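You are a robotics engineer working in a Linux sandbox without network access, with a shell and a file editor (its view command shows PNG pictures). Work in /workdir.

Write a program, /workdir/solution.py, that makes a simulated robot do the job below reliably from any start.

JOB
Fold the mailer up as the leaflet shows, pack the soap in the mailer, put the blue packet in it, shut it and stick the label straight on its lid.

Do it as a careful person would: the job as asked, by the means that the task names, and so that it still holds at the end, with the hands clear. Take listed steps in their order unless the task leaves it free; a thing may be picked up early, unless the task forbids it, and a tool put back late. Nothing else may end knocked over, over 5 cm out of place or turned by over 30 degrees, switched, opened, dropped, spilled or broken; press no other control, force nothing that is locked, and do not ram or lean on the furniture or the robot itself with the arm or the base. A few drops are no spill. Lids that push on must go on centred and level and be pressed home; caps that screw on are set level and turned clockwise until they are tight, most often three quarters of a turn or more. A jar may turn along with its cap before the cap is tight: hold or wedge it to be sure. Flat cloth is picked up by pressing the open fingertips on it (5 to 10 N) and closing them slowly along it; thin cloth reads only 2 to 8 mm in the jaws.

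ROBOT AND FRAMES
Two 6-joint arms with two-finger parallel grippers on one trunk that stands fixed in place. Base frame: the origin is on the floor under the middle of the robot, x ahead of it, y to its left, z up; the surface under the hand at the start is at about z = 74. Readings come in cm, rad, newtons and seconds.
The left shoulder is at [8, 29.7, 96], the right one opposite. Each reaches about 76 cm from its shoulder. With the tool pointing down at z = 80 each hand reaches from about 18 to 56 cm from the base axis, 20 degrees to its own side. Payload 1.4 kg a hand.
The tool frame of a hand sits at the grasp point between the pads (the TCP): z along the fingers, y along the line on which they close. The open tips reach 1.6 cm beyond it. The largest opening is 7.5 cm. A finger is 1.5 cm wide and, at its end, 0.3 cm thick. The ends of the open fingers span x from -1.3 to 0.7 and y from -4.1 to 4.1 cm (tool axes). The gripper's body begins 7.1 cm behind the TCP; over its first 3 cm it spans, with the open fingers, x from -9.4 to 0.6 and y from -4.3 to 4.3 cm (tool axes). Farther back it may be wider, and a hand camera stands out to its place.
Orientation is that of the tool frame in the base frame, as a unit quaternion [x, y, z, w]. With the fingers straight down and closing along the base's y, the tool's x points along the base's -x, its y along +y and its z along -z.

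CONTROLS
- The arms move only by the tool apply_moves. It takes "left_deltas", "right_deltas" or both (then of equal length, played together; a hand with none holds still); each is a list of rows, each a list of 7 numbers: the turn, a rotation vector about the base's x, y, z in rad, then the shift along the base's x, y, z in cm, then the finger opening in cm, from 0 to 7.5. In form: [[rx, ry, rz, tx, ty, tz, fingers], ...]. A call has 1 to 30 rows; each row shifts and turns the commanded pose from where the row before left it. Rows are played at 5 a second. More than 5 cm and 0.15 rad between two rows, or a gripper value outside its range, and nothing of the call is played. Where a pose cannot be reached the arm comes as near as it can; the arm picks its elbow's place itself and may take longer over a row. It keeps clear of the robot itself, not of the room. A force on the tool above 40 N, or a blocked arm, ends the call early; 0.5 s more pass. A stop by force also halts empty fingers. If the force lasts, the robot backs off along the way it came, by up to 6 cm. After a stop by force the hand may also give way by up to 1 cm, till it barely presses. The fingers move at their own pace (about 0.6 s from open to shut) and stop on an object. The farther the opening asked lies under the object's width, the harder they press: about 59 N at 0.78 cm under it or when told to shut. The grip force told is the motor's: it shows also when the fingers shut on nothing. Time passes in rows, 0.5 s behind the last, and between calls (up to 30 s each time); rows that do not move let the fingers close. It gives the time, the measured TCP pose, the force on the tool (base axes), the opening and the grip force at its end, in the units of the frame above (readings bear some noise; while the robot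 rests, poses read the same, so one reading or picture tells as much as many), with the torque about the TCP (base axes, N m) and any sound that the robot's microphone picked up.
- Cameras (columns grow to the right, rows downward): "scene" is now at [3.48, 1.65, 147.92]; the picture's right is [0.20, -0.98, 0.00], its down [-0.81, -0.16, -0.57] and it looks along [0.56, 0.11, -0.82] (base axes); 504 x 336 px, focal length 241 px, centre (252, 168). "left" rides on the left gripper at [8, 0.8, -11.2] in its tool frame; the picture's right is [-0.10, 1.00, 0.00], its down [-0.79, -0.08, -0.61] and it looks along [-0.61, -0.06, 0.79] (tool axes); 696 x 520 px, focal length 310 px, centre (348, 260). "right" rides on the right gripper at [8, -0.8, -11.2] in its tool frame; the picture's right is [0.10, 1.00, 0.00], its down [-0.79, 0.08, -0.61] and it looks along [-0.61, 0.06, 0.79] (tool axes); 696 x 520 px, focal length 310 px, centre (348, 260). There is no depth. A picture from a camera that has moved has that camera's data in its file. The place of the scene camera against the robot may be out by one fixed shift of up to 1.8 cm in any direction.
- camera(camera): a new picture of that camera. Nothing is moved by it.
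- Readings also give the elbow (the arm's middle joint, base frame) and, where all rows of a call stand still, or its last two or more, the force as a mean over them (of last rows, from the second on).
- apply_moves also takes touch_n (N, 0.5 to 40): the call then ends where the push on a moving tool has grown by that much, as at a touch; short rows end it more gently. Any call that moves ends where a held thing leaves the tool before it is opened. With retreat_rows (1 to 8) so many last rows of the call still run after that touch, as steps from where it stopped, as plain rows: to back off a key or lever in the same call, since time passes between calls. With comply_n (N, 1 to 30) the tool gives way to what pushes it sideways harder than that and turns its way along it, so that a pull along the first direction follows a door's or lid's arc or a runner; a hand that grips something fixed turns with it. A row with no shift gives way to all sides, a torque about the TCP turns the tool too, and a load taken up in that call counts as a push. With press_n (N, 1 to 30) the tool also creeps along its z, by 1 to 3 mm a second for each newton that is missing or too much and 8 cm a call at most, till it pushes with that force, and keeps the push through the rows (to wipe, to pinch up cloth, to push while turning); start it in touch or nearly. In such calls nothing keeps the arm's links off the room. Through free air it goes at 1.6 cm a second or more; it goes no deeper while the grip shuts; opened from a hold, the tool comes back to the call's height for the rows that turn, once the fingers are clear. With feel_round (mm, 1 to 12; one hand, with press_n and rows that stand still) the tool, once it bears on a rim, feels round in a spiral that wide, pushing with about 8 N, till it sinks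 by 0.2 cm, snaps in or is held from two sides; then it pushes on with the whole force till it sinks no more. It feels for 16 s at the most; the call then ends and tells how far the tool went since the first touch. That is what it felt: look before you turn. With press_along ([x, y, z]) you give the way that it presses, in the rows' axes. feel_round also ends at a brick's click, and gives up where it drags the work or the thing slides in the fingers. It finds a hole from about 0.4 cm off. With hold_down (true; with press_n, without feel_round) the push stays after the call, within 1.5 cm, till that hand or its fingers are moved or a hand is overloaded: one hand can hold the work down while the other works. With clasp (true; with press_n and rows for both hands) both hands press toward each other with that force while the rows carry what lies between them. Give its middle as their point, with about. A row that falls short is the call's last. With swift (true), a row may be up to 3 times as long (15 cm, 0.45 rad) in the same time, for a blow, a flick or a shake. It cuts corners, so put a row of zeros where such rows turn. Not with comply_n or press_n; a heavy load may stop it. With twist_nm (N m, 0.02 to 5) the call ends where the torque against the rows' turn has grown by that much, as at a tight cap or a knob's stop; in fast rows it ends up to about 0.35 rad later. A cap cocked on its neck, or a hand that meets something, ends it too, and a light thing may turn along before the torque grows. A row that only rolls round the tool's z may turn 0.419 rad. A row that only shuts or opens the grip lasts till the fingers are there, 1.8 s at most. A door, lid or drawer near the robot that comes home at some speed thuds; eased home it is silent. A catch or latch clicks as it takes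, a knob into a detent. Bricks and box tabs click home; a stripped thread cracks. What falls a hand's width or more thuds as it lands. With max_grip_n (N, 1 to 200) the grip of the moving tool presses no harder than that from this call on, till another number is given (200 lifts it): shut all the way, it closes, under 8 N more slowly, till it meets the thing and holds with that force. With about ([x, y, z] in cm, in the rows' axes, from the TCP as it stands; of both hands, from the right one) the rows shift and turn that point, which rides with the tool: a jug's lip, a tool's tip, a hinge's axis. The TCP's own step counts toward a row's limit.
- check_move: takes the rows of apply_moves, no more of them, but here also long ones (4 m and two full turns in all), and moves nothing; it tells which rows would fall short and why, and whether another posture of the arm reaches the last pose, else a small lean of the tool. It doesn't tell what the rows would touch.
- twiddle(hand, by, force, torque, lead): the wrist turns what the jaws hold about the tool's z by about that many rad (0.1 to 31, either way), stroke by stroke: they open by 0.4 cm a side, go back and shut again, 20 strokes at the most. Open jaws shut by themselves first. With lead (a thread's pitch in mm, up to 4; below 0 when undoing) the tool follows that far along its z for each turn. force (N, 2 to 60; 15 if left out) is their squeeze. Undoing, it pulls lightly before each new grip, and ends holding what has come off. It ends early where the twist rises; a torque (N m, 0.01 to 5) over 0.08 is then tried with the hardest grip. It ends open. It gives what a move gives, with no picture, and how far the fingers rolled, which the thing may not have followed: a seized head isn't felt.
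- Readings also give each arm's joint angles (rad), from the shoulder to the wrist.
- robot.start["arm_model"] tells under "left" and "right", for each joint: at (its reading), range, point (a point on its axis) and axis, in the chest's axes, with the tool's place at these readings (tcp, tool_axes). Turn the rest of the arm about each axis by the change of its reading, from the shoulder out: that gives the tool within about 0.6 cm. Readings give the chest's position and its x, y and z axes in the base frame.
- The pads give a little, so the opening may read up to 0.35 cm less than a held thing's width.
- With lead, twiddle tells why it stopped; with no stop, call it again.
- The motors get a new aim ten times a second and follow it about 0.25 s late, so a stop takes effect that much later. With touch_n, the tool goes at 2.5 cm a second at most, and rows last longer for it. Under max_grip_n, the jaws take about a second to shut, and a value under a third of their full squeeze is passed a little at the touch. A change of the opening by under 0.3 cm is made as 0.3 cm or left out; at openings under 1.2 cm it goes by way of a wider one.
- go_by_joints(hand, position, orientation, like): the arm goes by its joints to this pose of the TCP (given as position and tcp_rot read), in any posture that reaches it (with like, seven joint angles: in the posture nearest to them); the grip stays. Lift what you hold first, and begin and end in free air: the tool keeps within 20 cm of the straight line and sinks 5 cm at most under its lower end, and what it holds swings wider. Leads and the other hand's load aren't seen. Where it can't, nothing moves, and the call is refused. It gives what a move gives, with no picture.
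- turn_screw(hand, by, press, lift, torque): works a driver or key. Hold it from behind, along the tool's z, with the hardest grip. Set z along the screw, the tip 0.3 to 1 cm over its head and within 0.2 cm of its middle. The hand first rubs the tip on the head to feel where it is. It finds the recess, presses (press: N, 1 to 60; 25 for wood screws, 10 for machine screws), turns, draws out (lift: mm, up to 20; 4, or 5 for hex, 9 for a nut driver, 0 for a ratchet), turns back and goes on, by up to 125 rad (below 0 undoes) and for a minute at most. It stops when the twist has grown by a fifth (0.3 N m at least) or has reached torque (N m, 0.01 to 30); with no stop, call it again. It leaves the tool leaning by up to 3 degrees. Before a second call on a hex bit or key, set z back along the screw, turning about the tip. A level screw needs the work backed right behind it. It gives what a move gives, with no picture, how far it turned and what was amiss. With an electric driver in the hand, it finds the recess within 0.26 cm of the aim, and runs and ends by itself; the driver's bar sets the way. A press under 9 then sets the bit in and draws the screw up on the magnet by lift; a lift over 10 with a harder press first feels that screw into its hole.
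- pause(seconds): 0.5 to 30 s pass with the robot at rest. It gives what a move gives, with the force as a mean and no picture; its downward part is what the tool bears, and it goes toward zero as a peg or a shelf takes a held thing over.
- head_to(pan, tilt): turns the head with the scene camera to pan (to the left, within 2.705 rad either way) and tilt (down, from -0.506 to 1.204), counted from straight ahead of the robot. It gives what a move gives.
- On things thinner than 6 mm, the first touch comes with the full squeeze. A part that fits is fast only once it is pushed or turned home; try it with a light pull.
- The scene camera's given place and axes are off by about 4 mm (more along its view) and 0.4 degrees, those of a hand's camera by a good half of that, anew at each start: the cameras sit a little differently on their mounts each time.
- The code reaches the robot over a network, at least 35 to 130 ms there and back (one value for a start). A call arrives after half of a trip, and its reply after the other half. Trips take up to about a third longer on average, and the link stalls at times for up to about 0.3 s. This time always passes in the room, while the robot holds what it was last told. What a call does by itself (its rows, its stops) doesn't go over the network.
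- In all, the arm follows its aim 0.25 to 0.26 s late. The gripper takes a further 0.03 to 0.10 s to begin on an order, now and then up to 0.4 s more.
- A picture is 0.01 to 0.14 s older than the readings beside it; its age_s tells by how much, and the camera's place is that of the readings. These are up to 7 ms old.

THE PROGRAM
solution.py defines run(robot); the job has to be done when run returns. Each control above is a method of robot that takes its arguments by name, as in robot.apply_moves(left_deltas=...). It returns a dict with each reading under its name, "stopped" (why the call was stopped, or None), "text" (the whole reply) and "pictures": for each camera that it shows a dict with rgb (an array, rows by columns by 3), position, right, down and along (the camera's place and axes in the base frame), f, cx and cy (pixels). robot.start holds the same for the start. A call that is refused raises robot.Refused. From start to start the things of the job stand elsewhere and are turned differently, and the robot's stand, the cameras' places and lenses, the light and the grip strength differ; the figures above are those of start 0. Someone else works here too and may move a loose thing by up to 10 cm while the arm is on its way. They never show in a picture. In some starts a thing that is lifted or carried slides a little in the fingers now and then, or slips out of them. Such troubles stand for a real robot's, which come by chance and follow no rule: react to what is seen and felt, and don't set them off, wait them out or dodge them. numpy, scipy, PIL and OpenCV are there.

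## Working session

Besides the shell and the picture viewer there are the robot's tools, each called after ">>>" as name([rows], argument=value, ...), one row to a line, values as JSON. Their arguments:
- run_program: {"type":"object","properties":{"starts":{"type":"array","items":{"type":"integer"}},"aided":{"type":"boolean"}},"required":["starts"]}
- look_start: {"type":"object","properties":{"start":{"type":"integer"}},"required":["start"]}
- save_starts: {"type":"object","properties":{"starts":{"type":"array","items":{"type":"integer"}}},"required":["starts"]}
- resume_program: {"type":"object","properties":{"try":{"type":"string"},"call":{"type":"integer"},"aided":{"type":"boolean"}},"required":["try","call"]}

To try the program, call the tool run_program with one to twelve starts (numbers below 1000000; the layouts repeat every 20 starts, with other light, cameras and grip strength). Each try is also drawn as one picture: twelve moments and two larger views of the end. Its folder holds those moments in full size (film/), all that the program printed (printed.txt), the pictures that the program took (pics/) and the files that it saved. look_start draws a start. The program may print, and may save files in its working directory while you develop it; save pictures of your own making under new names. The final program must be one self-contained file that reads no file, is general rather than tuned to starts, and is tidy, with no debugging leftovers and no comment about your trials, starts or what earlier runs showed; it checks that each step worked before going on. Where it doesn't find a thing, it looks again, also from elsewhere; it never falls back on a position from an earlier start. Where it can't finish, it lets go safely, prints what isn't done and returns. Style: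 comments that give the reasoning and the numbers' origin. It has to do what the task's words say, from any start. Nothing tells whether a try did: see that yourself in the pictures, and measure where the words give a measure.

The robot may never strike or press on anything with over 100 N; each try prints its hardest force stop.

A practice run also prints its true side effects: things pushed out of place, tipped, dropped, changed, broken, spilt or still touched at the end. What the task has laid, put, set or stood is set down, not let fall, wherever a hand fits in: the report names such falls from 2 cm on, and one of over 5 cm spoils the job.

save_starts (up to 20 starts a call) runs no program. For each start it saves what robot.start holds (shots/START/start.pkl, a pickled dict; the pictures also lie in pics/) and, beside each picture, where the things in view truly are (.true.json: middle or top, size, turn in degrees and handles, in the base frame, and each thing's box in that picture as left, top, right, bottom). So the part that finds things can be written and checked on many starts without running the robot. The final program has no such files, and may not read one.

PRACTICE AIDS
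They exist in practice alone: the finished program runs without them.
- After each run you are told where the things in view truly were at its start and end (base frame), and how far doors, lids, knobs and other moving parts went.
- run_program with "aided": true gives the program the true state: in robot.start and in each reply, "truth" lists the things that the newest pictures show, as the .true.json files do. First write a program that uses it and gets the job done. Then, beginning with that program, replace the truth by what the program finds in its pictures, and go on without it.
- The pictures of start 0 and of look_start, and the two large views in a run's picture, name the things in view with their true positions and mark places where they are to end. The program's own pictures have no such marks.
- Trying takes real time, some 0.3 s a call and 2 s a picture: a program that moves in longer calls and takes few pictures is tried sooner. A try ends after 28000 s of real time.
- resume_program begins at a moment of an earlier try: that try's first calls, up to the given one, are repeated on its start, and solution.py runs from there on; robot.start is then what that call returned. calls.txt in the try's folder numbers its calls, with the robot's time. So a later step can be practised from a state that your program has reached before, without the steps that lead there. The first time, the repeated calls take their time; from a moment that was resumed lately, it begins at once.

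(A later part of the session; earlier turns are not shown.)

>>> run_program(starts=[106,107,109,114,115,117,118,119,131,133,123,132], aided=true)

```text
start 106: the program ran to its end; ended at 988 s after 609 calls; force stops 0; side effects: none; picture: runs/089_start106/film.png
truly, at the start (base frame, cm): mailer middle [41.2, -10.7, 74.1], turned 129.0 degrees; soap middle [40.1, 23.2, 74.9], turned -146.0 degrees; mailer inside top [40.9, -11.0, 74.3], turned 129.0 degrees; blue packet middle [48.3, 36.2, 74.8], turned -116.0 degrees; label middle [56.8, -36.5, 81.5], turned -128.0 degrees; mailer right front ear middle [40.0, 2.8, 74.1], turned to -0.0 degrees (shut 90.0, open 0.0); mailer right inner wall middle [29.9, 3.1, 74.1], turned to 0.0 degrees (shut 90.0, open 0.0); mailer right wall top middle [31.7, 0.9, 74.1], turned to -0.0 degrees (shut 90.0, open 0.0); mailer right lid wing middle [22.8, -12.7, 74.1], turned to 0.0 degrees (shut 90.0, open 0.0); mailer right back ear middle [28.2, -6.9, 74.1], turned to 0.0 degrees (shut 90.0, open 0.0); mailer right outer wall middle [33.6, -1.4, 74.1], turned to -0.0 degrees (shut 90.0, open 0.0); mailer lid middle [29.2, -20.5, 74.1], turned to -0.0 degrees (shut 90.0, open 0.0); mailer back wall middle [35.1, -15.7, 74.1], turned to -0.0 degrees (shut 90.0, open 0.0); mailer tuck flap middle [23.6, -25.1, 74.1], turned to -0.0 degrees (shut 90.0, open 0.0); mailer front wall middle [47.2, -5.8, 74.1], turned to 0.0 degrees (shut 90.0, open 0.0); mailer left lid wing middle [35.6, -28.4, 74.1], turned to 0.0 degrees (shut 90.0, open 0.0)
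truly, at the end (base frame, cm): label middle [39.5, 2.4, 79.4], turned -95.0 degrees; folded red t-shirt middle [41.9, 55.5, 77.1], turned -89.0 degrees; folded red t-shirt middle [42.2, 56.0, 75.0], turned -91.0 degrees; bottle cap middle [38.7, -80.5, 75.1], turned 90.0 degrees; mailer left wall top middle [39.3, 13.8, 79.5], turned to 83.0 degrees (shut 90.0, open 0.0); label feeder middle [60.3, -39.3, 77.7], turned -128.0 degrees
truly, parts that move: mailer right front ear turns from 90 (shut) to 0 (open) degrees: -0 at the start, -12 to 140.5 on the way, 89.4 at the end; mailer right inner wall turns from 90 (shut) to 0 (open) degrees: 0 at the start, 0 to 110.9 on the way, 99.1 at the end; mailer right wall top turns from 90 (shut) to 0 (open) degrees: -0 at the start, -0.4 to 97.8 on the way, 80 at the end; mailer right lid wing turns from 90 (shut) to 0 (open) degrees: 0 at the start, 0 to 146.6 on the way, 88.8 at the end; mailer right back ear turns from 90 (shut) to 0 (open) degrees: 0 at the start, -8.3 to 139.7 on the way, 89.5 at the end; mailer right outer wall turns from 90 (shut) to 0 (open) degrees: -0 at the start, -0 to 90.5 on the way, 89.6 at the end; mailer lid turns from 90 (shut) to 0 (open) degrees: -0 at the start, -3.9 to 91.5 on the way, 91.5 at the end; mailer back wall turns from 90 (shut) to 0 (open) degrees: -0 at the start, -0 to 121.5 on the way, 91.2 at the end

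start 107: the program ran to its end; ended at 914 s after 556 calls; force stops 0; side effects: none; picture: runs/089_start107/film.png
truly, at the start (base frame, cm): mailer middle [39.9, -0.3, 74.2], turned -70.0 degrees; soap middle [32.6, 39.2, 74.9], turned -1.0 degrees; mailer inside top [40.3, -0.2, 74.3], turned -70.0 degrees; blue packet middle [68.9, 31.7, 74.8], turned -19.0 degrees; label middle [52.2, -21.7, 81.5], turned -82.0 degrees; mailer left inner wall middle [33.9, 16.5, 74.2], turned to 0.0 degrees (shut 90.0, open 0.0); mailer left wall top middle [34.9, 13.8, 74.2], turned to -0.0 degrees (shut 90.0, open 0.0); mailer left outer wall middle [35.9, 11.0, 74.2], turned to 0.0 degrees (shut 90.0, open 0.0); mailer left back ear middle [43.3, 12.8, 74.2], turned to 0.0 degrees (shut 90.0, open 0.0); mailer left front ear middle [28.9, 7.7, 74.2], turned to 0.0 degrees (shut 90.0, open 0.0); mailer left lid wing middle [51.1, 14.4, 74.2], turned to 0.0 degrees (shut 90.0, open 0.0); mailer back wall middle [47.3, 2.3, 74.1], turned to 0.0 degrees (shut 90.0, open 0.0); mailer front wall middle [32.6, -2.9, 74.2], turned to 0.0 degrees (shut 90.0, open 0.0); mailer right front ear middle [36.5, -13.5, 74.2], turned to -0.0 degrees (shut 90.0, open 0.0); mailer lid middle [54.5, 4.9, 74.2], turned to 0.0 degrees (shut 90.0, open 0.0); mailer right inner wall middle [45.9, -17.1, 74.2], turned to -0.0 degrees (shut 90.0, open 0.0)
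truly, at the end (base frame, cm): label middle [41.4, 4.0, 79.4], turned -93.0 degrees; folded red t-shirt middle [46.9, 65.5, 77.1], turned -89.0 degrees; folded red t-shirt middle [47.2, 66.0, 75.0], turned -91.0 degrees; bottle cap middle [43.7, -70.5, 75.1], turned 90.0 degrees; refill bottle middle [52.7, -76.5, 80.9], turned 4.0 degrees; mailer left wall top middle [41.2, 14.8, 79.5], turned to 80.4 degrees (shut 90.0, open 0.0); mailer left outer wall middle [41.2, 15.1, 76.8], turned to 89.5 degrees (shut 90.0, open 0.0)
truly, parts that move: mailer left inner wall turns from 90 (shut) to 0 (open) degrees: 0 at the start, 0 to 109.4 on the way, 98.8 at the end; mailer left wall top turns from 90 (shut) to 0 (open) degrees: -0 at the start, -0 to 99.4 on the way, 80.4 at the end; mailer left outer wall turns from 90 (shut) to 0 (open) degrees: 0 at the start, 0 to 90.5 on the way, 89.5 at the end; mailer left back ear turns from 90 (shut) to 0 (open) degrees: 0 at the start, -1.1 to 136.5 on the way, 89.5 at the end; mailer left front ear turns from 90 (shut) to 0 (open) degrees: 0 at the start, -12.3 to 143.9 on the way, 89.4 at the end; mailer left lid wing turns from 90 (shut) to 0 (open) degrees: 0 at the start, 0 to 142 on the way, 88.8 at the end; mailer back wall turns from 90 (shut) to 0 (open) degrees: 0 at the start, 0 to 140.5 on the way, 91.2 at the end; mailer front wall turns from 90 (shut) to 0 (open) degrees: 0 at the start, 0 to 142.3 on the way, 89.3 at the end

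start 109: the program ran to its end; ended at 1018 s after 613 calls; force stops 0; side effects: none; picture: runs/089_start109/film.png
truly, at the start (base frame, cm): mailer middle [33.5, -1.5, 74.1], turned -135.0 degrees; soap middle [43.5, 25.7, 74.9], turned -119.0 degrees; mailer inside top [33.8, -1.8, 74.3], turned -135.0 degrees; blue packet middle [27.2, 27.4, 74.8], turned -166.0 degrees; label middle [45.2, -34.3, 81.5], turned -74.0 degrees; mailer right back ear middle [31.0, -14.8, 74.1], turned to 0.0 degrees (shut 90.0, open 0.0); mailer right outer wall middle [25.0, -9.9, 74.1], turned to -0.0 degrees (shut 90.0, open 0.0); mailer right wall top middle [22.9, -12.0, 74.1], turned to -0.0 degrees (shut 90.0, open 0.0); mailer right lid wing middle [37.3, -19.6, 74.1], turned to 0.0 degrees (shut 90.0, open 0.0); mailer back wall middle [39.0, -7.0, 74.1], turned to -0.0 degrees (shut 90.0, open 0.0); mailer right inner wall middle [20.8, -14.1, 74.1], turned to 0.0 degrees (shut 90.0, open 0.0); mailer lid middle [44.4, -12.4, 74.1], turned to -0.0 degrees (shut 90.0, open 0.0); mailer right front ear middle [20.2, -4.0, 74.1], turned to -0.0 degrees (shut 90.0, open 0.0); mailer left front ear middle [36.1, 11.9, 74.1], turned to -0.0 degrees (shut 90.0, open 0.0); mailer front wall middle [28.1, 4.0, 74.1], turned to 0.0 degrees (shut 90.0, open 0.0); mailer tuck flap middle [49.5, -17.6, 74.1], turned to -0.0 degrees (shut 90.0, open 0.0)
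truly, at the end (base frame, cm): label middle [41.4, 4.1, 79.4], turned -91.0 degrees; folded red t-shirt middle [36.9, 60.5, 77.1], turned -89.0 degrees; folded red t-shirt middle [37.2, 60.9, 75.0], turned -91.0 degrees; bottle cap middle [33.7, -75.5, 75.1], turned 90.0 degrees; label feeder middle [49.5, -33.0, 77.7], turned -74.0 degrees; refill bottle middle [42.7, -81.5, 80.9], turned 4.0 degrees; refill bottle middle [51.2, -81.5, 80.9], turned 51.0 degrees; mailer left wall top middle [41.4, 15.0, 79.5], turned to 80.1 degrees (shut 90.0, open 0.0)
truly, parts that move: mailer right back ear turns from 90 (shut) to 0 (open) degrees: 0 at the start, -7.9 to 141 on the way, 89.5 at the end; mailer right outer wall turns from 90 (shut) to 0 (open) degrees: -0 at the start, -0 to 90.5 on the way, 89.5 at the end; mailer right wall top turns from 90 (shut) to 0 (open) degrees: -0 at the start, -0.3 to 98 on the way, 81.4 at the end; mailer right lid wing turns from 90 (shut) to 0 (open) degrees: 0 at the start, 0 to 145.5 on the way, 88.8 at the end; mailer back wall turns from 90 (shut) to 0 (open) degrees: -0 at the start, -0 to 121.6 on the way, 91.2 at the end; mailer right inner wall turns from 90 (shut) to 0 (open) degrees: 0 at the start, -0.1 to 101.1 on the way, 97.7 at the end; mailer lid turns from 90 (shut) to 0 (open) degrees: -0 at the start, -4.2 to 91.5 on the way, 91.5 at the end; mailer right front ear turns from 90 (shut) to 0 (open) degrees: -0 at the start, -11.6 to 139.4 on the way, 89.4 at the end

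start 114: the program ran to its end; ended at 948 s after 588 calls; force stops 0; side effects: none; picture: runs/089_start114/film.png
truly, at the start (base frame, cm): mailer middle [38.5, 2.7, 74.1], turned -78.0 degrees; soap middle [32.8, 30.0, 74.9], turned 158.0 degrees; mailer inside top [38.9, 2.8, 74.3], turned -78.0 degrees; blue packet middle [51.0, 23.3, 74.8], turned 52.0 degrees; label middle [46.1, -30.4, 81.5], turned -126.0 degrees; mailer right front ear middle [33.3, -9.8, 74.1], turned to 0.0 degrees (shut 90.0, open 0.0); mailer right outer wall middle [40.9, -9.1, 74.2], turned to 0.0 degrees (shut 90.0, open 0.0); mailer front wall middle [30.9, 1.1, 74.1], turned to 0.0 degrees (shut 90.0, open 0.0); mailer right wall top middle [41.5, -12.0, 74.2], turned to -0.0 degrees (shut 90.0, open 0.0); mailer right inner wall middle [42.1, -14.8, 74.2], turned to -0.0 degrees (shut 90.0, open 0.0); mailer left front ear middle [28.8, 12.1, 74.1], turned to -0.0 degrees (shut 90.0, open 0.0); mailer left outer wall middle [36.1, 14.4, 74.1], turned to -0.0 degrees (shut 90.0, open 0.0); mailer left wall top middle [35.5, 17.4, 74.1], turned to -0.0 degrees (shut 90.0, open 0.0); mailer left inner wall middle [34.9, 20.2, 74.1], turned to -0.0 degrees (shut 90.0, open 0.0); mailer right back ear middle [48.3, -6.8, 74.2], turned to 0.0 degrees (shut 90.0, open 0.0); mailer back wall middle [46.2, 4.3, 74.2], turned to 0.0 degrees (shut 90.0, open 0.0)
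truly, at the end (base frame, cm): label middle [41.2, 4.0, 79.4], turned -94.0 degrees; folded red t-shirt middle [41.9, 60.5, 77.1], turned -89.0 degrees; folded red t-shirt middle [42.2, 61.0, 75.0], turned -91.0 degrees; bottle cap middle [38.7, -75.5, 75.1], turned 90.0 degrees; label feeder middle [49.8, -33.0, 77.7], turned -126.0 degrees; refill bottle middle [47.7, -81.5, 80.9], turned 4.0 degrees; mailer left wall top middle [41.0, 15.0, 79.5], turned to 79.9 degrees (shut 90.0, open 0.0); mailer left outer wall middle [41.1, 15.3, 76.8], turned to 89.6 degrees (shut 90.0, open 0.0)
truly, parts that move: mailer right front ear turns from 90 (shut) to 0 (open) degrees: 0 at the start, -11.3 to 142.5 on the way, 89.4 at the end; mailer right outer wall turns from 90 (shut) to 0 (open) degrees: 0 at the start, -0.3 to 90.5 on the way, 89.5 at the end; mailer front wall turns from 90 (shut) to 0 (open) degrees: 0 at the start, 0 to 141.8 on the way, 89.3 at the end; mailer right wall top turns from 90 (shut) to 0 (open) degrees: -0 at the start, -0.3 to 98.4 on the way, 81.3 at the end; mailer right inner wall turns from 90 (shut) to 0 (open) degrees: -0 at the start, -0 to 109.6 on the way, 97.9 at the end; mailer left front ear turns from 90 (shut) to 0 (open) degrees: -0 at the start, -11.3 to 146.5 on the way, 89.4 at the end; mailer left outer wall turns from 90 (shut) to 0 (open) degrees: -0 at the start, -0 to 90.5 on the way, 89.6 at the end; mailer left wall top turns from 90 (shut) to 0 (open) degrees: -0 at the start, -0 to 99.4 on the way, 79.9 at the end

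start 115: the program ran to its end; ended at 1001 s after 587 calls; force stops 0; side effects: none; picture: runs/089_start115/film.png
truly, at the start (base frame, cm): mailer middle [32.3, -1.2, 74.1], turned -81.0 degrees; soap middle [47.5, 18.3, 74.9], turned -152.0 degrees; mailer inside top [32.7, -1.1, 74.3], turned -81.0 degrees; blue packet middle [36.8, 23.0, 74.8], turned 12.0 degrees; label middle [42.2, -24.4, 81.5], turned -113.0 degrees; mailer right outer wall middle [34.3, -13.0, 74.1], turned to -0.0 degrees (shut 90.0, open 0.0); mailer right front ear middle [26.6, -13.5, 74.1], turned to -0.0 degrees (shut 90.0, open 0.0); mailer right wall top middle [34.7, -15.9, 74.1], turned to -0.0 degrees (shut 90.0, open 0.0); mailer left back ear middle [38.0, 11.2, 74.1], turned to 0.0 degrees (shut 90.0, open 0.0); mailer left inner wall middle [29.3, 16.5, 74.1], turned to -0.0 degrees (shut 90.0, open 0.0); mailer left wall top middle [29.8, 13.6, 74.1], turned to -0.0 degrees (shut 90.0, open 0.0); mailer right inner wall middle [35.2, -18.8, 74.1], turned to 0.0 degrees (shut 90.0, open 0.0); mailer left outer wall middle [30.3, 10.7, 74.1], turned to -0.0 degrees (shut 90.0, open 0.0); mailer right back ear middle [41.7, -11.0, 74.1], turned to 0.0 degrees (shut 90.0, open 0.0); mailer left lid wing middle [45.9, 11.4, 74.1], turned to 0.0 degrees (shut 90.0, open 0.0); mailer front wall middle [24.6, -2.4, 74.1], turned to 0.0 degrees (shut 90.0, open 0.0)
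truly, at the end (base frame, cm): label middle [40.3, 3.8, 79.4], turned -93.0 degrees; folded red t-shirt middle [36.9, 60.5, 77.1], turned -89.0 degrees; folded red t-shirt middle [37.2, 61.0, 75.0], turned -91.0 degrees; refill bottle middle [42.7, -81.5, 80.9], turned 4.0 degrees; label feeder middle [46.4, -26.2, 77.7], turned -113.0 degrees; mailer left wall top middle [39.9, 15.4, 79.5], turned to 81.1 degrees (shut 90.0, open 0.0); mailer left outer wall middle [39.9, 15.7, 76.8], turned to 89.5 degrees (shut 90.0, open 0.0); refill bottle middle [51.2, -81.5, 80.9], turned 51.0 degrees; mailer left inner wall middle [39.9, 15.0, 77.0], turned to 98.0 degrees (shut 90.0, open 0.0); mailer left lid wing middle [39.9, 14.6, 77.3], turned to 88.8 degrees (shut 90.0, open 0.0)
truly, parts that move: mailer right outer wall turns from 90 (shut) to 0 (open) degrees: -0 at the start, -0 to 90.5 on the way, 89.5 at the end; mailer right front ear turns from 90 (shut) to 0 (open) degrees: -0 at the start, -10.2 to 141.7 on the way, 89.4 at the end; mailer right wall top turns from 90 (shut) to 0 (open) degrees: -0 at the start, -0.3 to 98.4 on the way, 80.3 at the end; mailer left back ear turns from 90 (shut) to 0 (open) degrees: 0 at the start, -1 to 132.5 on the way, 89.5 at the end; mailer left inner wall turns from 90 (shut) to 0 (open) degrees: -0 at the start, -0 to 109.2 on the way, 98 at the end; mailer left wall top turns from 90 (shut) to 0 (open) degrees: -0 at the start, -0 to 99.3 on the way, 81.1 at the end; mailer right inner wall turns from 90 (shut) to 0 (open) degrees: 0 at the start, 0 to 110.2 on the way, 98.8 at the end; mailer left outer wall turns from 90 (shut) to 0 (open) degrees: -0 at the start, -0 to 90.5 on the way, 89.5 at the end

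start 117: the program ran to its end; ended at 1034 s after 597 calls; force stops 0; side effects: none; picture: runs/089_start117/film.png
truly, at the start (base frame, cm): mailer middle [29.0, 12.3, 74.1], turned -71.0 degrees; soap middle [48.9, 42.1, 74.9], turned -27.0 degrees; mailer inside top [29.4, 12.4, 74.3], turned -71.0 degrees; blue packet middle [38.9, 35.6, 74.8], turned -82.0 degrees; label middle [36.7, -18.0, 81.5], turned -58.0 degrees; mailer right front ear middle [25.4, -0.8, 74.1], turned to -0.0 degrees (shut 90.0, open 0.0); mailer right wall top middle [33.8, -1.9, 74.1], turned to -0.0 degrees (shut 90.0, open 0.0); mailer right outer wall middle [32.9, 0.9, 74.1], turned to -0.0 degrees (shut 90.0, open 0.0); mailer right inner wall middle [34.8, -4.7, 74.1], turned to 0.0 degrees (shut 90.0, open 0.0); mailer left back ear middle [32.7, 25.3, 74.1], turned to 0.0 degrees (shut 90.0, open 0.0); mailer left inner wall middle [23.3, 29.2, 74.1], turned to -0.0 degrees (shut 90.0, open 0.0); mailer left lid wing middle [40.5, 26.8, 74.1], turned to 0.0 degrees (shut 90.0, open 0.0); mailer left wall top middle [24.2, 26.5, 74.1], turned to -0.0 degrees (shut 90.0, open 0.0); label feeder middle [40.6, -15.6, 77.7], turned -58.0 degrees; mailer right back ear middle [39.9, 4.1, 74.1], turned to 0.0 degrees (shut 90.0, open 0.0); mailer left outer wall middle [25.2, 23.6, 74.1], turned to -0.0 degrees (shut 90.0, open 0.0)
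truly, at the end (base frame, cm): label middle [39.7, 8.0, 79.4], turned -91.0 degrees; bottle cap middle [33.7, -65.5, 75.1], turned 90.0 degrees; folded red t-shirt middle [36.9, 70.5, 77.1], turned -89.0 degrees; folded red t-shirt middle [37.2, 71.0, 75.0], turned -91.0 degrees; refill bottle middle [42.7, -71.5, 80.9], turned 4.0 degrees; refill bottle middle [51.2, -71.5, 80.9], turned 51.0 degrees; refill bottle middle [42.7, -80.0, 80.9], turned -90.0 degrees; mailer left wall top middle [39.5, 19.1, 79.5], turned to 80.6 degrees (shut 90.0, open 0.0); mailer left outer wall middle [39.5, 19.4, 76.8], turned to 89.5 degrees (shut 90.0, open 0.0); mailer left inner wall middle [39.5, 18.7, 77.0], turned to 98.5 degrees (shut 90.0, open 0.0); mailer left lid wing middle [39.5, 18.3, 77.3], turned to 88.8 degrees (shut 90.0, open 0.0); refill bottle middle [51.2, -80.0, 80.9], turned -43.0 degrees; label feeder middle [40.6, -15.6, 77.7], turned -58.0 degrees
truly, parts that move: mailer right front ear turns from 90 (shut) to 0 (open) degrees: -0 at the start, -9.7 to 141.4 on the way, 89.4 at the end; mailer right wall top turns from 90 (shut) to 0 (open) degrees: -0 at the start, -0.3 to 98.1 on the way, 81.3 at the end; mailer right outer wall turns from 90 (shut) to 0 (open) degrees: -0 at the start, -0 to 90.5 on the way, 89.5 at the end; mailer right inner wall turns from 90 (shut) to 0 (open) degrees: 0 at the start, -0.1 to 109.9 on the way, 97.8 at the end; mailer left back ear turns from 90 (shut) to 0 (open) degrees: 0 at the start, -1.1 to 139.3 on the way, 89.5 at the end; mailer left inner wall turns from 90 (shut) to 0 (open) degrees: -0 at the start, -0 to 110.1 on the way, 98.5 at the end; mailer left lid wing turns from 90 (shut) to 0 (open) degrees: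 0 at the start, 0 to 140.7 on the way, 88.8 at the end; mailer left wall top turns from 90 (shut) to 0 (open) degrees: -0 at the start, -0 to 99.4 on the way, 80.6 at the end

start 118: the program ran to its end; ended at 1008 s after 593 calls; force stops 0; side effects: none; picture: runs/089_start118/film.png
truly, at the start (base frame, cm): mailer middle [35.2, -0.6, 74.1], turned -115.0 degrees; soap middle [28.8, 42.2, 74.9], turned 43.0 degrees; mailer inside top [35.5, -0.8, 74.3], turned -115.0 degrees; blue packet middle [44.0, 26.9, 74.8], turned 45.0 degrees; label middle [40.4, -26.1, 81.5], turned -108.0 degrees; mailer left inner wall middle [42.8, 15.5, 74.1], turned to -0.0 degrees (shut 90.0, open 0.0); mailer left front ear middle [33.1, 12.8, 74.1], turned to -0.0 degrees (shut 90.0, open 0.0); mailer left wall top middle [41.6, 12.9, 74.1], turned to -0.0 degrees (shut 90.0, open 0.0); mailer left outer wall middle [40.3, 10.2, 74.1], turned to -0.0 degrees (shut 90.0, open 0.0); label feeder middle [44.7, -27.5, 77.7], turned -108.0 degrees; mailer left back ear middle [46.9, 6.2, 74.1], turned to 0.0 degrees (shut 90.0, open 0.0); mailer front wall middle [28.1, 2.7, 74.1], turned to 0.0 degrees (shut 90.0, open 0.0); mailer right inner wall middle [27.5, -16.8, 74.1], turned to 0.0 degrees (shut 90.0, open 0.0); mailer left lid wing middle [53.5, 1.9, 74.1], turned to 0.0 degrees (shut 90.0, open 0.0); bottle cap middle [33.7, -70.5, 75.1], turned 90.0 degrees; mailer back wall middle [42.2, -4.0, 74.1], turned to -0.0 degrees (shut 90.0, open 0.0)
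truly, at the end (base frame, cm): label middle [40.0, 4.5, 79.4], turned -90.0 degrees; folded red t-shirt middle [36.9, 65.5, 77.1], turned -89.0 degrees; folded red t-shirt middle [37.2, 65.9, 75.0], turned -91.0 degrees; bottle cap middle [33.7, -70.5, 75.1], turned 90.0 degrees; refill bottle middle [42.7, -76.5, 80.9], turned 4.0 degrees; label feeder middle [44.7, -27.5, 77.7], turned -108.0 degrees; refill bottle middle [51.2, -76.5, 80.9], turned 51.0 degrees; refill bottle middle [42.7, -85.0, 80.9], turned -90.0 degrees; mailer left wall top middle [39.9, 15.3, 79.5], turned to 84.7 degrees (shut 90.0, open 0.0)
truly, parts that move: mailer left inner wall turns from 90 (shut) to 0 (open) degrees: -0 at the start, -0 to 110.3 on the way, 94.5 at the end; mailer left front ear turns from 90 (shut) to 0 (open) degrees: -0 at the start, -12 to 143.7 on the way, 89.4 at the end; mailer left wall top turns from 90 (shut) to 0 (open) degrees: -0 at the start, -0 to 99.3 on the way, 84.7 at the end; mailer left outer wall turns from 90 (shut) to 0 (open) degrees: -0 at the start, -0 to 90.5 on the way, 89.5 at the end; mailer left back ear turns from 90 (shut) to 0 (open) degrees: 0 at the start, -1.1 to 137.9 on the way, 89.4 at the end; mailer front wall turns from 90 (shut) to 0 (open) degrees: 0 at the start, 0 to 142.1 on the way, 89.3 at the end; mailer right inner wall turns from 90 (shut) to 0 (open) degrees: 0 at the start, -0.1 to 110.2 on the way, 98.3 at the end; mailer left lid wing turns from 90 (shut) to 0 (open) degrees: 0 at the start, 0 to 142.5 on the way, 88.8 at the end

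start 119: the program ran to its end; ended at 1018 s after 599 calls; force stops 0; side effects: none; picture: runs/089_start119/film.png
truly, at the start (base frame, cm): mailer middle [37.3, -0.3, 74.1], turned -142.0 degrees; soap middle [53.5, 24.1, 74.9], turned 136.0 degrees; mailer inside top [37.6, -0.7, 74.3], turned -142.0 degrees; blue packet middle [31.6, 21.1, 74.8], turned 125.0 degrees; label middle [33.5, -31.4, 81.5], turned -70.0 degrees; mailer right wall top middle [25.5, -9.5, 74.1], turned to -0.0 degrees (shut 90.0, open 0.0); mailer right outer wall middle [27.8, -7.7, 74.1], turned to -0.0 degrees (shut 90.0, open 0.0); mailer right inner wall middle [23.2, -11.3, 74.1], turned to 0.0 degrees (shut 90.0, open 0.0); mailer front wall middle [32.6, 5.8, 74.1], turned to 0.0 degrees (shut 90.0, open 0.0); mailer right front ear middle [23.8, -1.1, 74.1], turned to -0.0 degrees (shut 90.0, open 0.0); mailer right back ear middle [33.1, -13.3, 74.1], turned to 0.0 degrees (shut 90.0, open 0.0); mailer left front ear middle [41.5, 12.6, 74.1], turned to -0.0 degrees (shut 90.0, open 0.0); mailer back wall middle [42.1, -6.5, 74.1], turned to -0.0 degrees (shut 90.0, open 0.0); mailer left outer wall middle [46.8, 7.0, 74.1], turned to -0.0 degrees (shut 90.0, open 0.0); mailer right lid wing middle [38.8, -18.8, 74.1], turned to 0.0 degrees (shut 90.0, open 0.0); mailer left wall top middle [49.2, 8.8, 74.1], turned to -0.0 degrees (shut 90.0, open 0.0)
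truly, at the end (base frame, cm): label middle [40.7, 3.6, 79.4], turned -91.0 degrees; folded red t-shirt middle [41.9, 60.5, 77.1], turned -89.0 degrees; folded red t-shirt middle [42.2, 61.0, 75.0], turned -91.0 degrees; label feeder middle [37.8, -29.9, 77.7], turned -70.0 degrees; bottle cap middle [38.7, -75.5, 75.1], turned 90.0 degrees; refill bottle middle [47.7, -81.5, 80.9], turned 4.0 degrees; mailer left wall top middle [41.2, 14.3, 79.5], turned to 80.1 degrees (shut 90.0, open 0.0); mailer left outer wall middle [41.2, 14.7, 76.8], turned to 89.6 degrees (shut 90.0, open 0.0)
truly, parts that move: mailer right wall top turns from 90 (shut) to 0 (open) degrees: -0 at the start, -0.2 to 98.4 on the way, 80.4 at the end; mailer right outer wall turns from 90 (shut) to 0 (open) degrees: -0 at the start, -0 to 90.5 on the way, 89.5 at the end; mailer right inner wall turns from 90 (shut) to 0 (open) degrees: 0 at the start, 0 to 110.7 on the way, 98.7 at the end; mailer front wall turns from 90 (shut) to 0 (open) degrees: 0 at the start, 0 to 142.3 on the way, 89.2 at the end; mailer right front ear turns from 90 (shut) to 0 (open) degrees: -0 at the start, -12.4 to 144.1 on the way, 89.4 at the end; mailer right back ear turns from 90 (shut) to 0 (open) degrees: 0 at the start, -7.6 to 136.6 on the way, 89.5 at the end; mailer left front ear turns from 90 (shut) to 0 (open) degrees: -0 at the start, -12.4 to 144 on the way, 89.4 at the end; mailer back wall turns from 90 (shut) to 0 (open) degrees: -0 at the start, -0 to 119.5 on the way, 91.2 at the end

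start 131: the program ran to its end; ended at 982 s after 604 calls; force stops 0; side effects: none; picture: runs/089_start131/film.png
truly, at the start (base frame, cm): mailer middle [41.8, -10.1, 74.1], turned -33.0 degrees; soap middle [51.7, 29.8, 74.9], turned 121.0 degrees; mailer inside top [42.0, -9.8, 74.3], turned -33.0 degrees; blue packet middle [29.4, 7.4, 74.8], turned 67.0 degrees; label middle [36.6, -40.2, 81.5], turned -60.0 degrees; mailer left front ear middle [28.2, -10.3, 74.1], turned to -0.0 degrees (shut 90.0, open 0.0); mailer front wall middle [37.5, -16.6, 74.1], turned to 0.0 degrees (shut 90.0, open 0.0); mailer left outer wall middle [31.7, -3.5, 74.1], turned to -0.0 degrees (shut 90.0, open 0.0); mailer left wall top middle [29.2, -1.9, 74.1], turned to -0.0 degrees (shut 90.0, open 0.0); mailer left inner wall middle [26.8, -0.3, 74.1], turned to -0.0 degrees (shut 90.0, open 0.0); mailer left back ear middle [36.6, 2.5, 74.1], turned to 0.0 degrees (shut 90.0, open 0.0); mailer right front ear middle [46.9, -22.7, 74.1], turned to -0.0 degrees (shut 90.0, open 0.0); mailer left lid wing middle [41.8, 8.4, 74.1], turned to 0.0 degrees (shut 90.0, open 0.0); mailer back wall middle [46.1, -3.6, 74.1], turned to -0.0 degrees (shut 90.0, open 0.0); mailer right outer wall middle [51.8, -16.7, 74.1], turned to -0.0 degrees (shut 90.0, open 0.0); label feeder middle [40.6, -37.9, 77.7], turned -60.0 degrees
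truly, at the end (base frame, cm): label middle [41.4, -3.4, 79.4], turned -85.0 degrees; folded red t-shirt middle [41.9, 55.5, 77.1], turned -89.0 degrees; folded red t-shirt middle [42.2, 55.9, 75.0], turned -91.0 degrees; label feeder middle [40.6, -37.9, 77.7], turned -60.0 degrees; bottle cap middle [38.7, -80.5, 75.1], turned 90.0 degrees
truly, parts that move: mailer left front ear turns from 90 (shut) to 0 (open) degrees: -0 at the start, -12.5 to 144.4 on the way, 89.4 at the end; mailer front wall turns from 90 (shut) to 0 (open) degrees: 0 at the start, 0 to 142.4 on the way, 89.3 at the end; mailer left outer wall turns from 90 (shut) to 0 (open) degrees: -0 at the start, -0.1 to 90.5 on the way, 89.6 at the end; mailer left wall top turns from 90 (shut) to 0 (open) degrees: -0 at the start, -0.1 to 99.4 on the way, 79.7 at the end; mailer left inner wall turns from 90 (shut) to 0 (open) degrees: -0 at the start, -0 to 110.1 on the way, 99.4 at the end; mailer left back ear turns from 90 (shut) to 0 (open) degrees: 0 at the start, -1.1 to 138.3 on the way, 89.5 at the end; mailer right front ear turns from 90 (shut) to 0 (open) degrees: -0 at the start, -12.5 to 139.5 on the way, 89.4 at the end; mailer left lid wing turns from 90 (shut) to 0 (open) degrees: 0 at the start, 0 to 141.5 on the way, 88.8 at the end

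start 133: the program ran to its end; ended at 922 s after 569 calls; force stops 0; side effects: none; picture: runs/089_start133/film.png
truly, at the start (base frame, cm): mailer middle [37.9, 12.6, 74.1], turned -71.0 degrees; soap middle [28.6, 44.7, 74.9], turned -161.0 degrees; mailer inside top [38.2, 12.8, 74.3], turned -71.0 degrees; blue packet middle [45.7, 39.8, 74.8], turned -179.0 degrees; label middle [32.6, -28.8, 81.5], turned -79.0 degrees; mailer left inner wall middle [31.9, 29.5, 74.1], turned to -0.0 degrees (shut 90.0, open 0.0); mailer left wall top middle [32.9, 26.8, 74.1], turned to -0.0 degrees (shut 90.0, open 0.0); mailer right front ear middle [34.3, -0.5, 74.1], turned to -0.0 degrees (shut 90.0, open 0.0); mailer left outer wall middle [33.9, 23.9, 74.1], turned to -0.0 degrees (shut 90.0, open 0.0); mailer left back ear middle [41.4, 25.7, 74.1], turned to 0.0 degrees (shut 90.0, open 0.0); mailer front wall middle [30.5, 10.1, 74.1], turned to 0.0 degrees (shut 90.0, open 0.0); mailer left front ear middle [26.9, 20.7, 74.1], turned to -0.0 degrees (shut 90.0, open 0.0); mailer right outer wall middle [41.8, 1.3, 74.1], turned to -0.0 degrees (shut 90.0, open 0.0); mailer right wall top middle [42.8, -1.5, 74.1], turned to -0.0 degrees (shut 90.0, open 0.0); mailer right inner wall middle [43.8, -4.3, 74.1], turned to 0.0 degrees (shut 90.0, open 0.0); mailer left lid wing middle [49.2, 27.3, 74.1], turned to 0.0 degrees (shut 90.0, open 0.0)
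truly, at the end (base frame, cm): label middle [39.8, 5.0, 79.4], turned -91.0 degrees; bottle cap middle [38.7, -65.5, 75.1], turned 90.0 degrees; folded red t-shirt middle [41.9, 70.5, 77.1], turned -89.0 degrees; label feeder middle [37.1, -27.9, 77.7], turned -79.0 degrees; folded red t-shirt middle [42.2, 70.9, 75.0], turned -91.0 degrees; refill bottle middle [47.7, -71.5, 80.9], turned 4.0 degrees; refill bottle middle [47.7, -80.0, 80.9], turned -90.0 degrees; refill bottle middle [56.2, -71.5, 80.9], turned 51.0 degrees; mailer left wall top middle [39.7, 15.3, 79.5], turned to 80.6 degrees (shut 90.0, open 0.0)
truly, parts that move: mailer left inner wall turns from 90 (shut) to 0 (open) degrees: -0 at the start, -0 to 110.8 on the way, 98.5 at the end; mailer left wall top turns from 90 (shut) to 0 (open) degrees: -0 at the start, -0 to 99 on the way, 80.6 at the end; mailer right front ear turns from 90 (shut) to 0 (open) degrees: -0 at the start, -12.2 to 143 on the way, 89.4 at the end; mailer left outer wall turns from 90 (shut) to 0 (open) degrees: -0 at the start, -0 to 90.5 on the way, 89.5 at the end; mailer left back ear turns from 90 (shut) to 0 (open) degrees: 0 at the start, -1.1 to 138.6 on the way, 89.5 at the end; mailer front wall turns from 90 (shut) to 0 (open) degrees: 0 at the start, 0 to 142.2 on the way, 89.3 at the end; mailer left front ear turns from 90 (shut) to 0 (open) degrees: -0 at the start, -12.2 to 143.3 on the way, 89.4 at the end; mailer right outer wall turns from 90 (shut) to 0 (open) degrees: -0 at the start, -0.1 to 90.5 on the way, 89.6 at the end

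start 123: the program ran to its end; ended at 944 s after 569 calls; force stops 0; side effects: none; picture: runs/089_start123/film.png
truly, at the start (base frame, cm): mailer middle [37.1, 0.1, 74.1], turned -84.0 degrees; soap middle [57.1, 25.4, 74.9], turned -99.0 degrees; mailer inside top [37.5, 0.2, 74.3], turned -84.0 degrees; blue packet middle [35.8, 36.8, 74.8], turned -66.0 degrees; label middle [54.3, -26.1, 81.5], turned -86.0 degrees; mailer right front ear middle [30.7, -11.9, 74.1], turned to -0.0 degrees (shut 90.0, open 0.0); mailer right outer wall middle [38.4, -11.8, 74.1], turned to -0.0 degrees (shut 90.0, open 0.0); mailer front wall middle [29.3, -0.7, 74.1], turned to 0.0 degrees (shut 90.0, open 0.0); mailer left inner wall middle [35.2, 17.9, 74.1], turned to -0.0 degrees (shut 90.0, open 0.0); mailer right wall top middle [38.7, -14.8, 74.1], turned to -0.0 degrees (shut 90.0, open 0.0); mailer left wall top middle [35.5, 15.0, 74.1], turned to -0.0 degrees (shut 90.0, open 0.0); mailer right inner wall middle [39.0, -17.7, 74.1], turned to 0.0 degrees (shut 90.0, open 0.0); mailer right back ear middle [45.9, -10.2, 74.1], turned to 0.0 degrees (shut 90.0, open 0.0); mailer left outer wall middle [35.8, 12.1, 74.1], turned to -0.0 degrees (shut 90.0, open 0.0); mailer back wall middle [44.8, 1.0, 74.1], turned to -0.0 degrees (shut 90.0, open 0.0); mailer left back ear middle [43.5, 12.1, 74.1], turned to 0.0 degrees (shut 90.0, open 0.0)
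truly, at the end (base frame, cm): label middle [39.9, 3.8, 79.4], turned -93.0 degrees; folded red t-shirt middle [41.9, 55.5, 77.1], turned -89.0 degrees; folded red t-shirt middle [42.2, 56.0, 75.0], turned -91.0 degrees; bottle cap middle [38.7, -80.5, 75.1], turned 90.0 degrees; mailer left wall top middle [39.5, 14.8, 79.5], turned to 80.4 degrees (shut 90.0, open 0.0); mailer left outer wall middle [39.5, 15.2, 76.8], turned to 89.5 degrees (shut 90.0, open 0.0)
truly, parts that move: mailer right front ear turns from 90 (shut) to 0 (open) degrees: -0 at the start, -12.6 to 136.8 on the way, 89.4 at the end; mailer right outer wall turns from 90 (shut) to 0 (open) degrees: -0 at the start, -0 to 90.5 on the way, 89.5 at the end; mailer front wall turns from 90 (shut) to 0 (open) degrees: 0 at the start, 0 to 142.4 on the way, 89.3 at the end; mailer left inner wall turns from 90 (shut) to 0 (open) degrees: -0 at the start, -0 to 110.5 on the way, 98.7 at the end; mailer right wall top turns from 90 (shut) to 0 (open) degrees: -0 at the start, -0.3 to 98.8 on the way, 83 at the end; mailer left wall top turns from 90 (shut) to 0 (open) degrees: -0 at the start, -0 to 99.4 on the way, 80.4 at the end; mailer right inner wall turns from 90 (shut) to 0 (open) degrees: 0 at the start, 0 to 110.3 on the way, 96.1 at the end; mailer right back ear turns from 90 (shut) to 0 (open) degrees: 0 at the start, -8.5 to 138.5 on the way, 89.5 at the end

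start 132: the program ran to its end; ended at 1114 s after 652 calls; force stops 0; side effects: pk blue was dropped, not set down; blue packet was let fall 20 cm into its place; picture: runs/089_start132/film.png
truly, at the start (base frame, cm): mailer middle [48.4, -17.4, 74.1], turned -16.0 degrees; soap middle [32.8, 33.6, 74.9], turned -144.0 degrees; mailer inside top [48.5, -17.0, 74.3], turned -16.0 degrees; blue packet middle [30.4, 2.0, 74.8], turned -117.0 degrees; label middle [53.7, -37.1, 81.5], turned -79.0 degrees; mailer left front ear middle [35.5, -21.6, 74.1], turned to -0.0 degrees (shut 90.0, open 0.0); mailer left wall top middle [34.0, -13.2, 74.1], turned to -0.0 degrees (shut 90.0, open 0.0); mailer left outer wall middle [36.9, -14.0, 74.1], turned to -0.0 degrees (shut 90.0, open 0.0); mailer left inner wall middle [31.2, -12.4, 74.1], turned to -0.0 degrees (shut 90.0, open 0.0); mailer front wall middle [46.2, -24.8, 74.1], turned to 0.0 degrees (shut 90.0, open 0.0); mailer left lid wing middle [43.0, 0.3, 74.1], turned to 0.0 degrees (shut 90.0, open 0.0); mailer left back ear middle [39.8, -6.9, 74.1], turned to 0.0 degrees (shut 90.0, open 0.0); mailer back wall middle [50.6, -9.9, 74.1], turned to -0.0 degrees (shut 90.0, open 0.0); mailer right front ear middle [57.1, -27.9, 74.1], turned to -0.0 degrees (shut 90.0, open 0.0); label feeder middle [58.2, -36.2, 77.7], turned -79.0 degrees; mailer lid middle [52.7, -2.5, 74.1], turned to -0.0 degrees (shut 90.0, open 0.0)
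truly, at the end (base frame, cm): label middle [40.1, 4.3, 79.4], turned -91.0 degrees; folded red t-shirt middle [46.9, 55.5, 77.1], turned -89.0 degrees; folded red t-shirt middle [47.2, 55.9, 75.0], turned -91.0 degrees; bottle cap middle [43.7, -80.5, 75.1], turned 90.0 degrees; label feeder middle [58.2, -36.2, 77.7], turned -79.0 degrees; mailer left wall top middle [40.2, 15.3, 79.5], turned to 80.3 degrees (shut 90.0, open 0.0)
truly, parts that move: mailer left front ear turns from 90 (shut) to 0 (open) degrees: -0 at the start, -14.1 to 140.6 on the way, 89.4 at the end; mailer left wall top turns from 90 (shut) to 0 (open) degrees: -0 at the start, -0 to 99.4 on the way, 80.3 at the end; mailer left outer wall turns from 90 (shut) to 0 (open) degrees: -0 at the start, -0 to 90.5 on the way, 89.5 at the end; mailer left inner wall turns from 90 (shut) to 0 (open) degrees: -0 at the start, -0 to 109 on the way, 98.8 at the end; mailer front wall turns from 90 (shut) to 0 (open) degrees: 0 at the start, 0 to 143.1 on the way, 89.2 at the end; mailer left lid wing turns from 90 (shut) to 0 (open) degrees: 0 at the start, 0 to 139.2 on the way, 88.8 at the end; mailer left back ear turns from 90 (shut) to 0 (open) degrees: 0 at the start, -1.1 to 134.6 on the way, 89.5 at the end; mailer back wall turns from 90 (shut) to 0 (open) degrees: -0 at the start, -0 to 121 on the way, 91.2 at the end
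```

```bash
cd /workdir; dev/sm 89 170; dev/lg 132 9 220 89
```

```text
== runs/089_start106
   !! right trunk -1.6 calibrate:10 follow
END 987.8 real 2020
== runs/089_start107
END 913.6 real 1890
== runs/089_start109
!! TROUBLE 1 the soap slipped out of the fingers ['make_room', 'set_down'] x=33.5 y=-1.5 yaw=-135.0
END 1017.4 real 2070
== runs/089_start114
END 947.7 real 1961
== runs/089_start115
END 1000.8 real 2032
== runs/089_start117
   !! right thing 1 -0.1 fold_flap:8 move
END 1033.4 real 2089
== runs/089_start118
END 1007.2 real 2124
== runs/089_start119
END 1017.2 real 2060
== runs/089_start123
END 944.1 real 1959
== runs/089_start131
END 981.9 real 2000
== runs/089_start132
!! TROUBLE 9 the packet slipped out of the fingers ['<lambda>', 'pack', 'set_down'] x=39.5 y=4.3 yaw=-52.0 back=89 be+=90 be-=90 front=88 fe+=90 fe-=90 inner+=100 inner-=
!! TROUBLE 9 the packet is no longer there ['<lambda>', 'pack', 'pick_up', 'sight'] x=33.6 y=23.5 yaw=-67.8 back=89 be+=90 be-=90 front=88 fe+=90 fe-=90 inner+=100 inner-
END 1113.3 real 2213
== runs/089_start133
END 921.7 real 2016
STEP 9 packing the blue packet call 387 t=690 real=1432
   SEE pack:3 389s x=39.4(-0.1) y=4.1(-0.4) yaw=-53(-1.0) lid=-2 mis=0.001 0s |
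   FIND goods packet 390s 0.02 None |
   FIND goods packet 391s 0.69 [51.3 36.9  0. ] |
   FIND goods packet 393l 0.9 [50.8 37.2  0. ] |
   FIND goods packet 395l 0.9 [50.7 37.3  0. ] |
   FIND goods packet 398l 0.86 [50.7 37.2  0. ] |
710 pick_up:25 follow L g5.9 |
711 pick_up:29 go L g5.9 | packet=51,37.4,78.1,-179,0
   TEXT heard: thud
   TEXT stopped in row 5 (left hand): the held thing left the tool; the comman
723 pack:13 travel L g0.88 | packet=38.7,8.1,77,44,0
   SEE pack:15 405s,406l x=39.1(-0.4) y=4.0(-0.5) yaw=-53(-0.4) lid=-3(-3) mis=0.001 0s |
!! TROUBLE 9 the packet slipped out of the fingers ['<lambda>', 'pack', 'set_down'] x=39.5 y=4.3 yaw=-52.0 back=89 be+=90 be-=90 front=88 fe+=90 fe-=90 inner+=100 inner-=100 rim+=80 rim-=80 side+=90 side-=90
STEP 9 packing the blue packet call 409 t=732 real=1485
   SEE pack:3 410s x=39.4(-0.1) y=4.1(-0.4) yaw=-53(-1.0) lid=-2 mis=0.001 0s |
   FIND goods packet 411s 0.43 None |
   FIND goods packet 412s 0.43 None |
   FIND goods packet 414s 0.46 [ 38.1   5.5 127.5] |
   SEE fetch:2 416s x=39.4(-0.1) y=4.1(-0.4) yaw=-53(-1.1) mis=0.001 0s |
   SEE take_front:2 417s x=39.4(-0.1) y=4.0(-0.5) yaw=-53(-1.0) mis=0.001 0s |
   SEE take_front:2 420s,421r x=39.0(-0.5) y=4.3(-0.3) yaw=-52(+0.2) mis=0.001 0s |
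754 take_front:9 pinch R g0.27 |
755 hold_front:4 move R g0.27 |
758 hold_front:5 carry R e0.2,-0.5,0.0 g0.26 | x=33.6 y=23.5 yaw=-68 soap=32.5,26.1,75.2,112,0 packet=33.4,27.3,77,28,0
759 hold_front:6 move R e0.2,-0.4,0.3 F-1,-4,7 g0.26 |
   FIND goods packet 433l 0.02 None |
!! TROUBLE 9 the packet is no longer there ['<lambda>', 'pack', 'pick_up', 'sight'] x=33.6 y=23.5 yaw=-67.8 back=89 be+=90 be-=90 front=88 fe+=90 fe-=90 inner+=100 inner-=100 rim+=80 rim-=80 side+=90 side-=90
STEP 9 packing the blue packet call 434 t=781 real=1562
   SEE pack:3 435s x=33.8(+0.1) y=23.1(-0.6) yaw=-68(-0.2) lid=-2(-2) mis=0.049 0s |
   FIND goods packet 436s 0.46 [34.5 27.8 23.5] |
DONE x=33.6 y=23.5 yaw=-67.8 back=89 be+=90 be-=90 front=88 fe+=90 fe-=90 inner+=100 inner-=100 rim+=80 rim-=80 side+=90 side-=90
```

```bash
cd /workdir; sed -n 398,408p runs/089_start132/calls.txt | cut -c1-260; grep -n "left the tool" runs/08[29]*/log.txt | cut -c1-140 | head -40; dev/lg 109 1 200 89 | head -30
```

```text
398 704.0 s camera
399 706.1 s apply_moves
400 710.0 s apply_moves
401 710.9 s apply_moves
402 718.9 s apply_moves
403 721.1 s apply_moves
404 723.1 s apply_moves
405 723.2 s camera
406 723.3 s camera
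407 724.3 s apply_moves
408 725.4 s apply_moves
runs/082_start100/log.txt:220:   TEXT stopped in row 2 (right hand): the held thing left the tool; the commanded pose is now the measured on
runs/082_start100/log.txt:248:   TEXT stopped in row 2 (left hand): the held thing left the tool; the commanded pose is now the measured one
runs/082_start101/log.txt:215:   TEXT stopped in row 2 (right hand): the held thing left the tool; the commanded pose is now the measured on
runs/082_start101/log.txt:217:   TEXT stopped in row 2 (right hand): the held thing left the tool; the comma
runs/082_start101/log.txt:245:   TEXT stopped in row 2 (left hand): the held thing left the tool; the commanded pose is now the measured one
runs/082_start102/log.txt:201:   TEXT stopped in row 2 (right hand): the held thing left the tool; the commanded pose is now the measured on
runs/082_start102/log.txt:228:   TEXT stopped in row 2 (left hand): the held thing left the tool; the commanded pose is now the measured one
runs/082_start104/log.txt:175:   TEXT stopped in row 2 (right hand): the held thing left the tool; the commanded pose is now the measured on
runs/082_start104/log.txt:203:   TEXT stopped in row 2 (left hand): the held thing left the tool; the commanded pose is now the measured one
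runs/082_start105/log.txt:214:   TEXT stopped in row 2 (right hand): the held thing left the tool; the commanded pose is now the measured on
runs/082_start105/log.txt:216:   TEXT stopped in row 2 (right hand): the held thing left the tool; the comma
runs/082_start108/log.txt:239:   TEXT stopped in row 2 (right hand): the held thing left the tool; the commanded pose is now the measured on
runs/082_start108/log.txt:279:   TEXT stopped in row 2 (left hand): the held thing left the tool; the commanded pose is now the measured one
runs/082_start108/log.txt:281:   TEXT stopped in row 2 (left hand): the held thing left the tool; the comman
runs/082_start110/log.txt:246:   TEXT stopped in row 2 (right hand): the held thing left the tool; the commanded pose is now the measured on
runs/082_start110/log.txt:275:   TEXT stopped in row 2 (left hand): the held thing left the tool; the commanded pose is now the measured one
runs/082_start111/log.txt:72:   TEXT stopped in row 8 (left hand): the held thing left the tool; the commanded pose is now the measured one
runs/082_start112/log.txt:224:   TEXT stopped in row 2 (right hand): the held thing left the tool; the commanded pose is now the measured on
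runs/082_start112/log.txt:226:   TEXT stopped in row 2 (right hand): the held thing left the tool; the comma
runs/082_start112/log.txt:253:   TEXT stopped in row 2 (left hand): the held thing left the tool; the commanded pose is now the measured one
runs/082_start116/log.txt:210:   TEXT stopped in row 2 (right hand): the held thing left the tool; the commanded pose is now the measured on
runs/089_start106/log.txt:231:   TEXT stopped in row 2 (right hand): the held thing left the tool; the commanded pose is now the measured on
runs/089_start106/log.txt:233:   TEXT stopped in row 2 (right hand): the held thing left the tool; the comma
runs/089_start106/log.txt:266:   TEXT stopped in row 2 (left hand): the held thing left the tool; the commanded pose is now the measured one
runs/089_start106/log.txt:268:   TEXT stopped in row 2 (left hand): the held thing left the tool; the comman
runs/089_start107/log.txt:215:   TEXT stopped in row 2 (left hand): the held thing left the tool; the commanded pose is now the measured one
runs/089_start107/log.txt:217:   TEXT stopped in row 2 (left hand): the held thing left the tool; the comman
runs/089_start109/log.txt:37:   TEXT stopped in row 8 (left hand): the held thing left the tool; the commanded pose is now the measured one
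runs/089_start109/log.txt:246:   TEXT stopped in row 2 (right hand): the held thing left the tool; the commanded pose is now the measured on
runs/089_start109/log.txt:248:   TEXT stopped in row 2 (right hand): the held thing left the tool; the comma
runs/089_start109/log.txt:275:   TEXT stopped in row 2 (left hand): the held thing left the tool; the comman
runs/089_start109/log.txt:277:   TEXT stopped in row 2 (left hand): the held thing left the tool; the comman
runs/089_start114/log.txt:249:   TEXT stopped in row 2 (left hand): the held thing left the tool; the commanded pose is now the measured one
runs/089_start115/log.txt:224:   TEXT stopped in row 2 (right hand): the held thing left the tool; the commanded pose is now the measured on
runs/089_start115/log.txt:251:   TEXT stopped in row 2 (left hand): the held thing left the tool; the commanded pose is now the measured one
runs/089_start115/log.txt:253:   TEXT stopped in row 2 (left hand): the held thing left the tool; the comman
runs/089_start117/log.txt:231:   TEXT stopped in row 2 (right hand): the held thing left the tool; the commanded pose is now the measured on
runs/089_start118/log.txt:254:   TEXT stopped in row 2 (left hand): the held thing left the tool; the commanded pose is now the measured one
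runs/089_start119/log.txt:235:   TEXT stopped in row 2 (right hand): the held thing left the tool; the commanded pose is now the measured on
runs/089_start119/log.txt:262:   TEXT stopped in row 2 (left hand): the held thing left the tool; the commanded pose is now the measured one
STEP 1 making room call 40 t=79 real=107
   SEE make_room:3 41s x=32.8(-0.7) y=-1.4(+0.1) yaw=-135(-0.3) mis=0.007 0s |
   FIND goods soap 42s 0.71 [42.8 25.6 61.5] |
   FIND goods soap 44l 0.88 [42.7 26.  61.5] |
   FIND goods soap 46l 0.88 [42.7 26.1 61.5] |
   FIND goods soap 48l 0.87 [42.6 26.  61.5] |
94 pick_up:25 follow L g5.19 |
95 pick_up:29 go L g5.19 | soap=43.3,25.5,78.3,-118,0
   TEXT stopped in row 8 (left hand): the held thing left the tool; the commanded pose is now the measured one
99 make_room:15 travel L | soap=42.2,30.1,74.9,-135,0
!! TROUBLE 1 the soap slipped out of the fingers ['make_room', 'set_down'] x=33.5 y=-1.5 yaw=-135.0
STEP 1 making room call 54 t=101 real=136
   SEE make_room:3 55s x=32.8(-0.7) y=-1.4(+0.1) yaw=-135(-0.3) mis=0.007 0s |
   FIND goods soap 56s 0.7 [41.4 29.9 45.5] |
   FIND goods soap 58l 0.88 [41.2 30.4 45.5] |
   FIND goods soap 60l 0.88 [41.3 30.5 45.5] |
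   FIND goods soap 64l 0.86 [41.3 30.4 45.5] |
115 pick_up:25 follow L g5.18 |
116 pick_up:29 go L g5.18 | soap=41.6,30,78.3,-134,0
118 make_room:15 travel L g5.18 | soap=38.9,41.5,78.3,180,0
119 set_down:3 settle L g5.18 |
122 set_down:7 feel L g5.18 | soap=39,41.6,75,180,0
123 set_down:7 feel L g5.18 |
   FIND goods soap 75s 0.71 [38.3 41.5  0. ] |
   FIND goods packet 76s 0.71 [26.6 27.3 16.5] |
   FIND goods packet 78l 0.92 [26.4 27.5 14. ] |
   FIND goods packet 80l 0.91 [26.5 27.7 14. ] |
   FIND goods packet 83l 0.9 [26.4 27.6 14.5] |
142 pick_up:25 follow L g5.91 |
143 pick_up:29 go L g5.91 | packet=27,27.8,78.2,-166,0
```

```bash
cd /workdir && python3 dev/vv.py 132:89 398 405 406 436 2>&1 | tail -2
```

```text
(no output)
```

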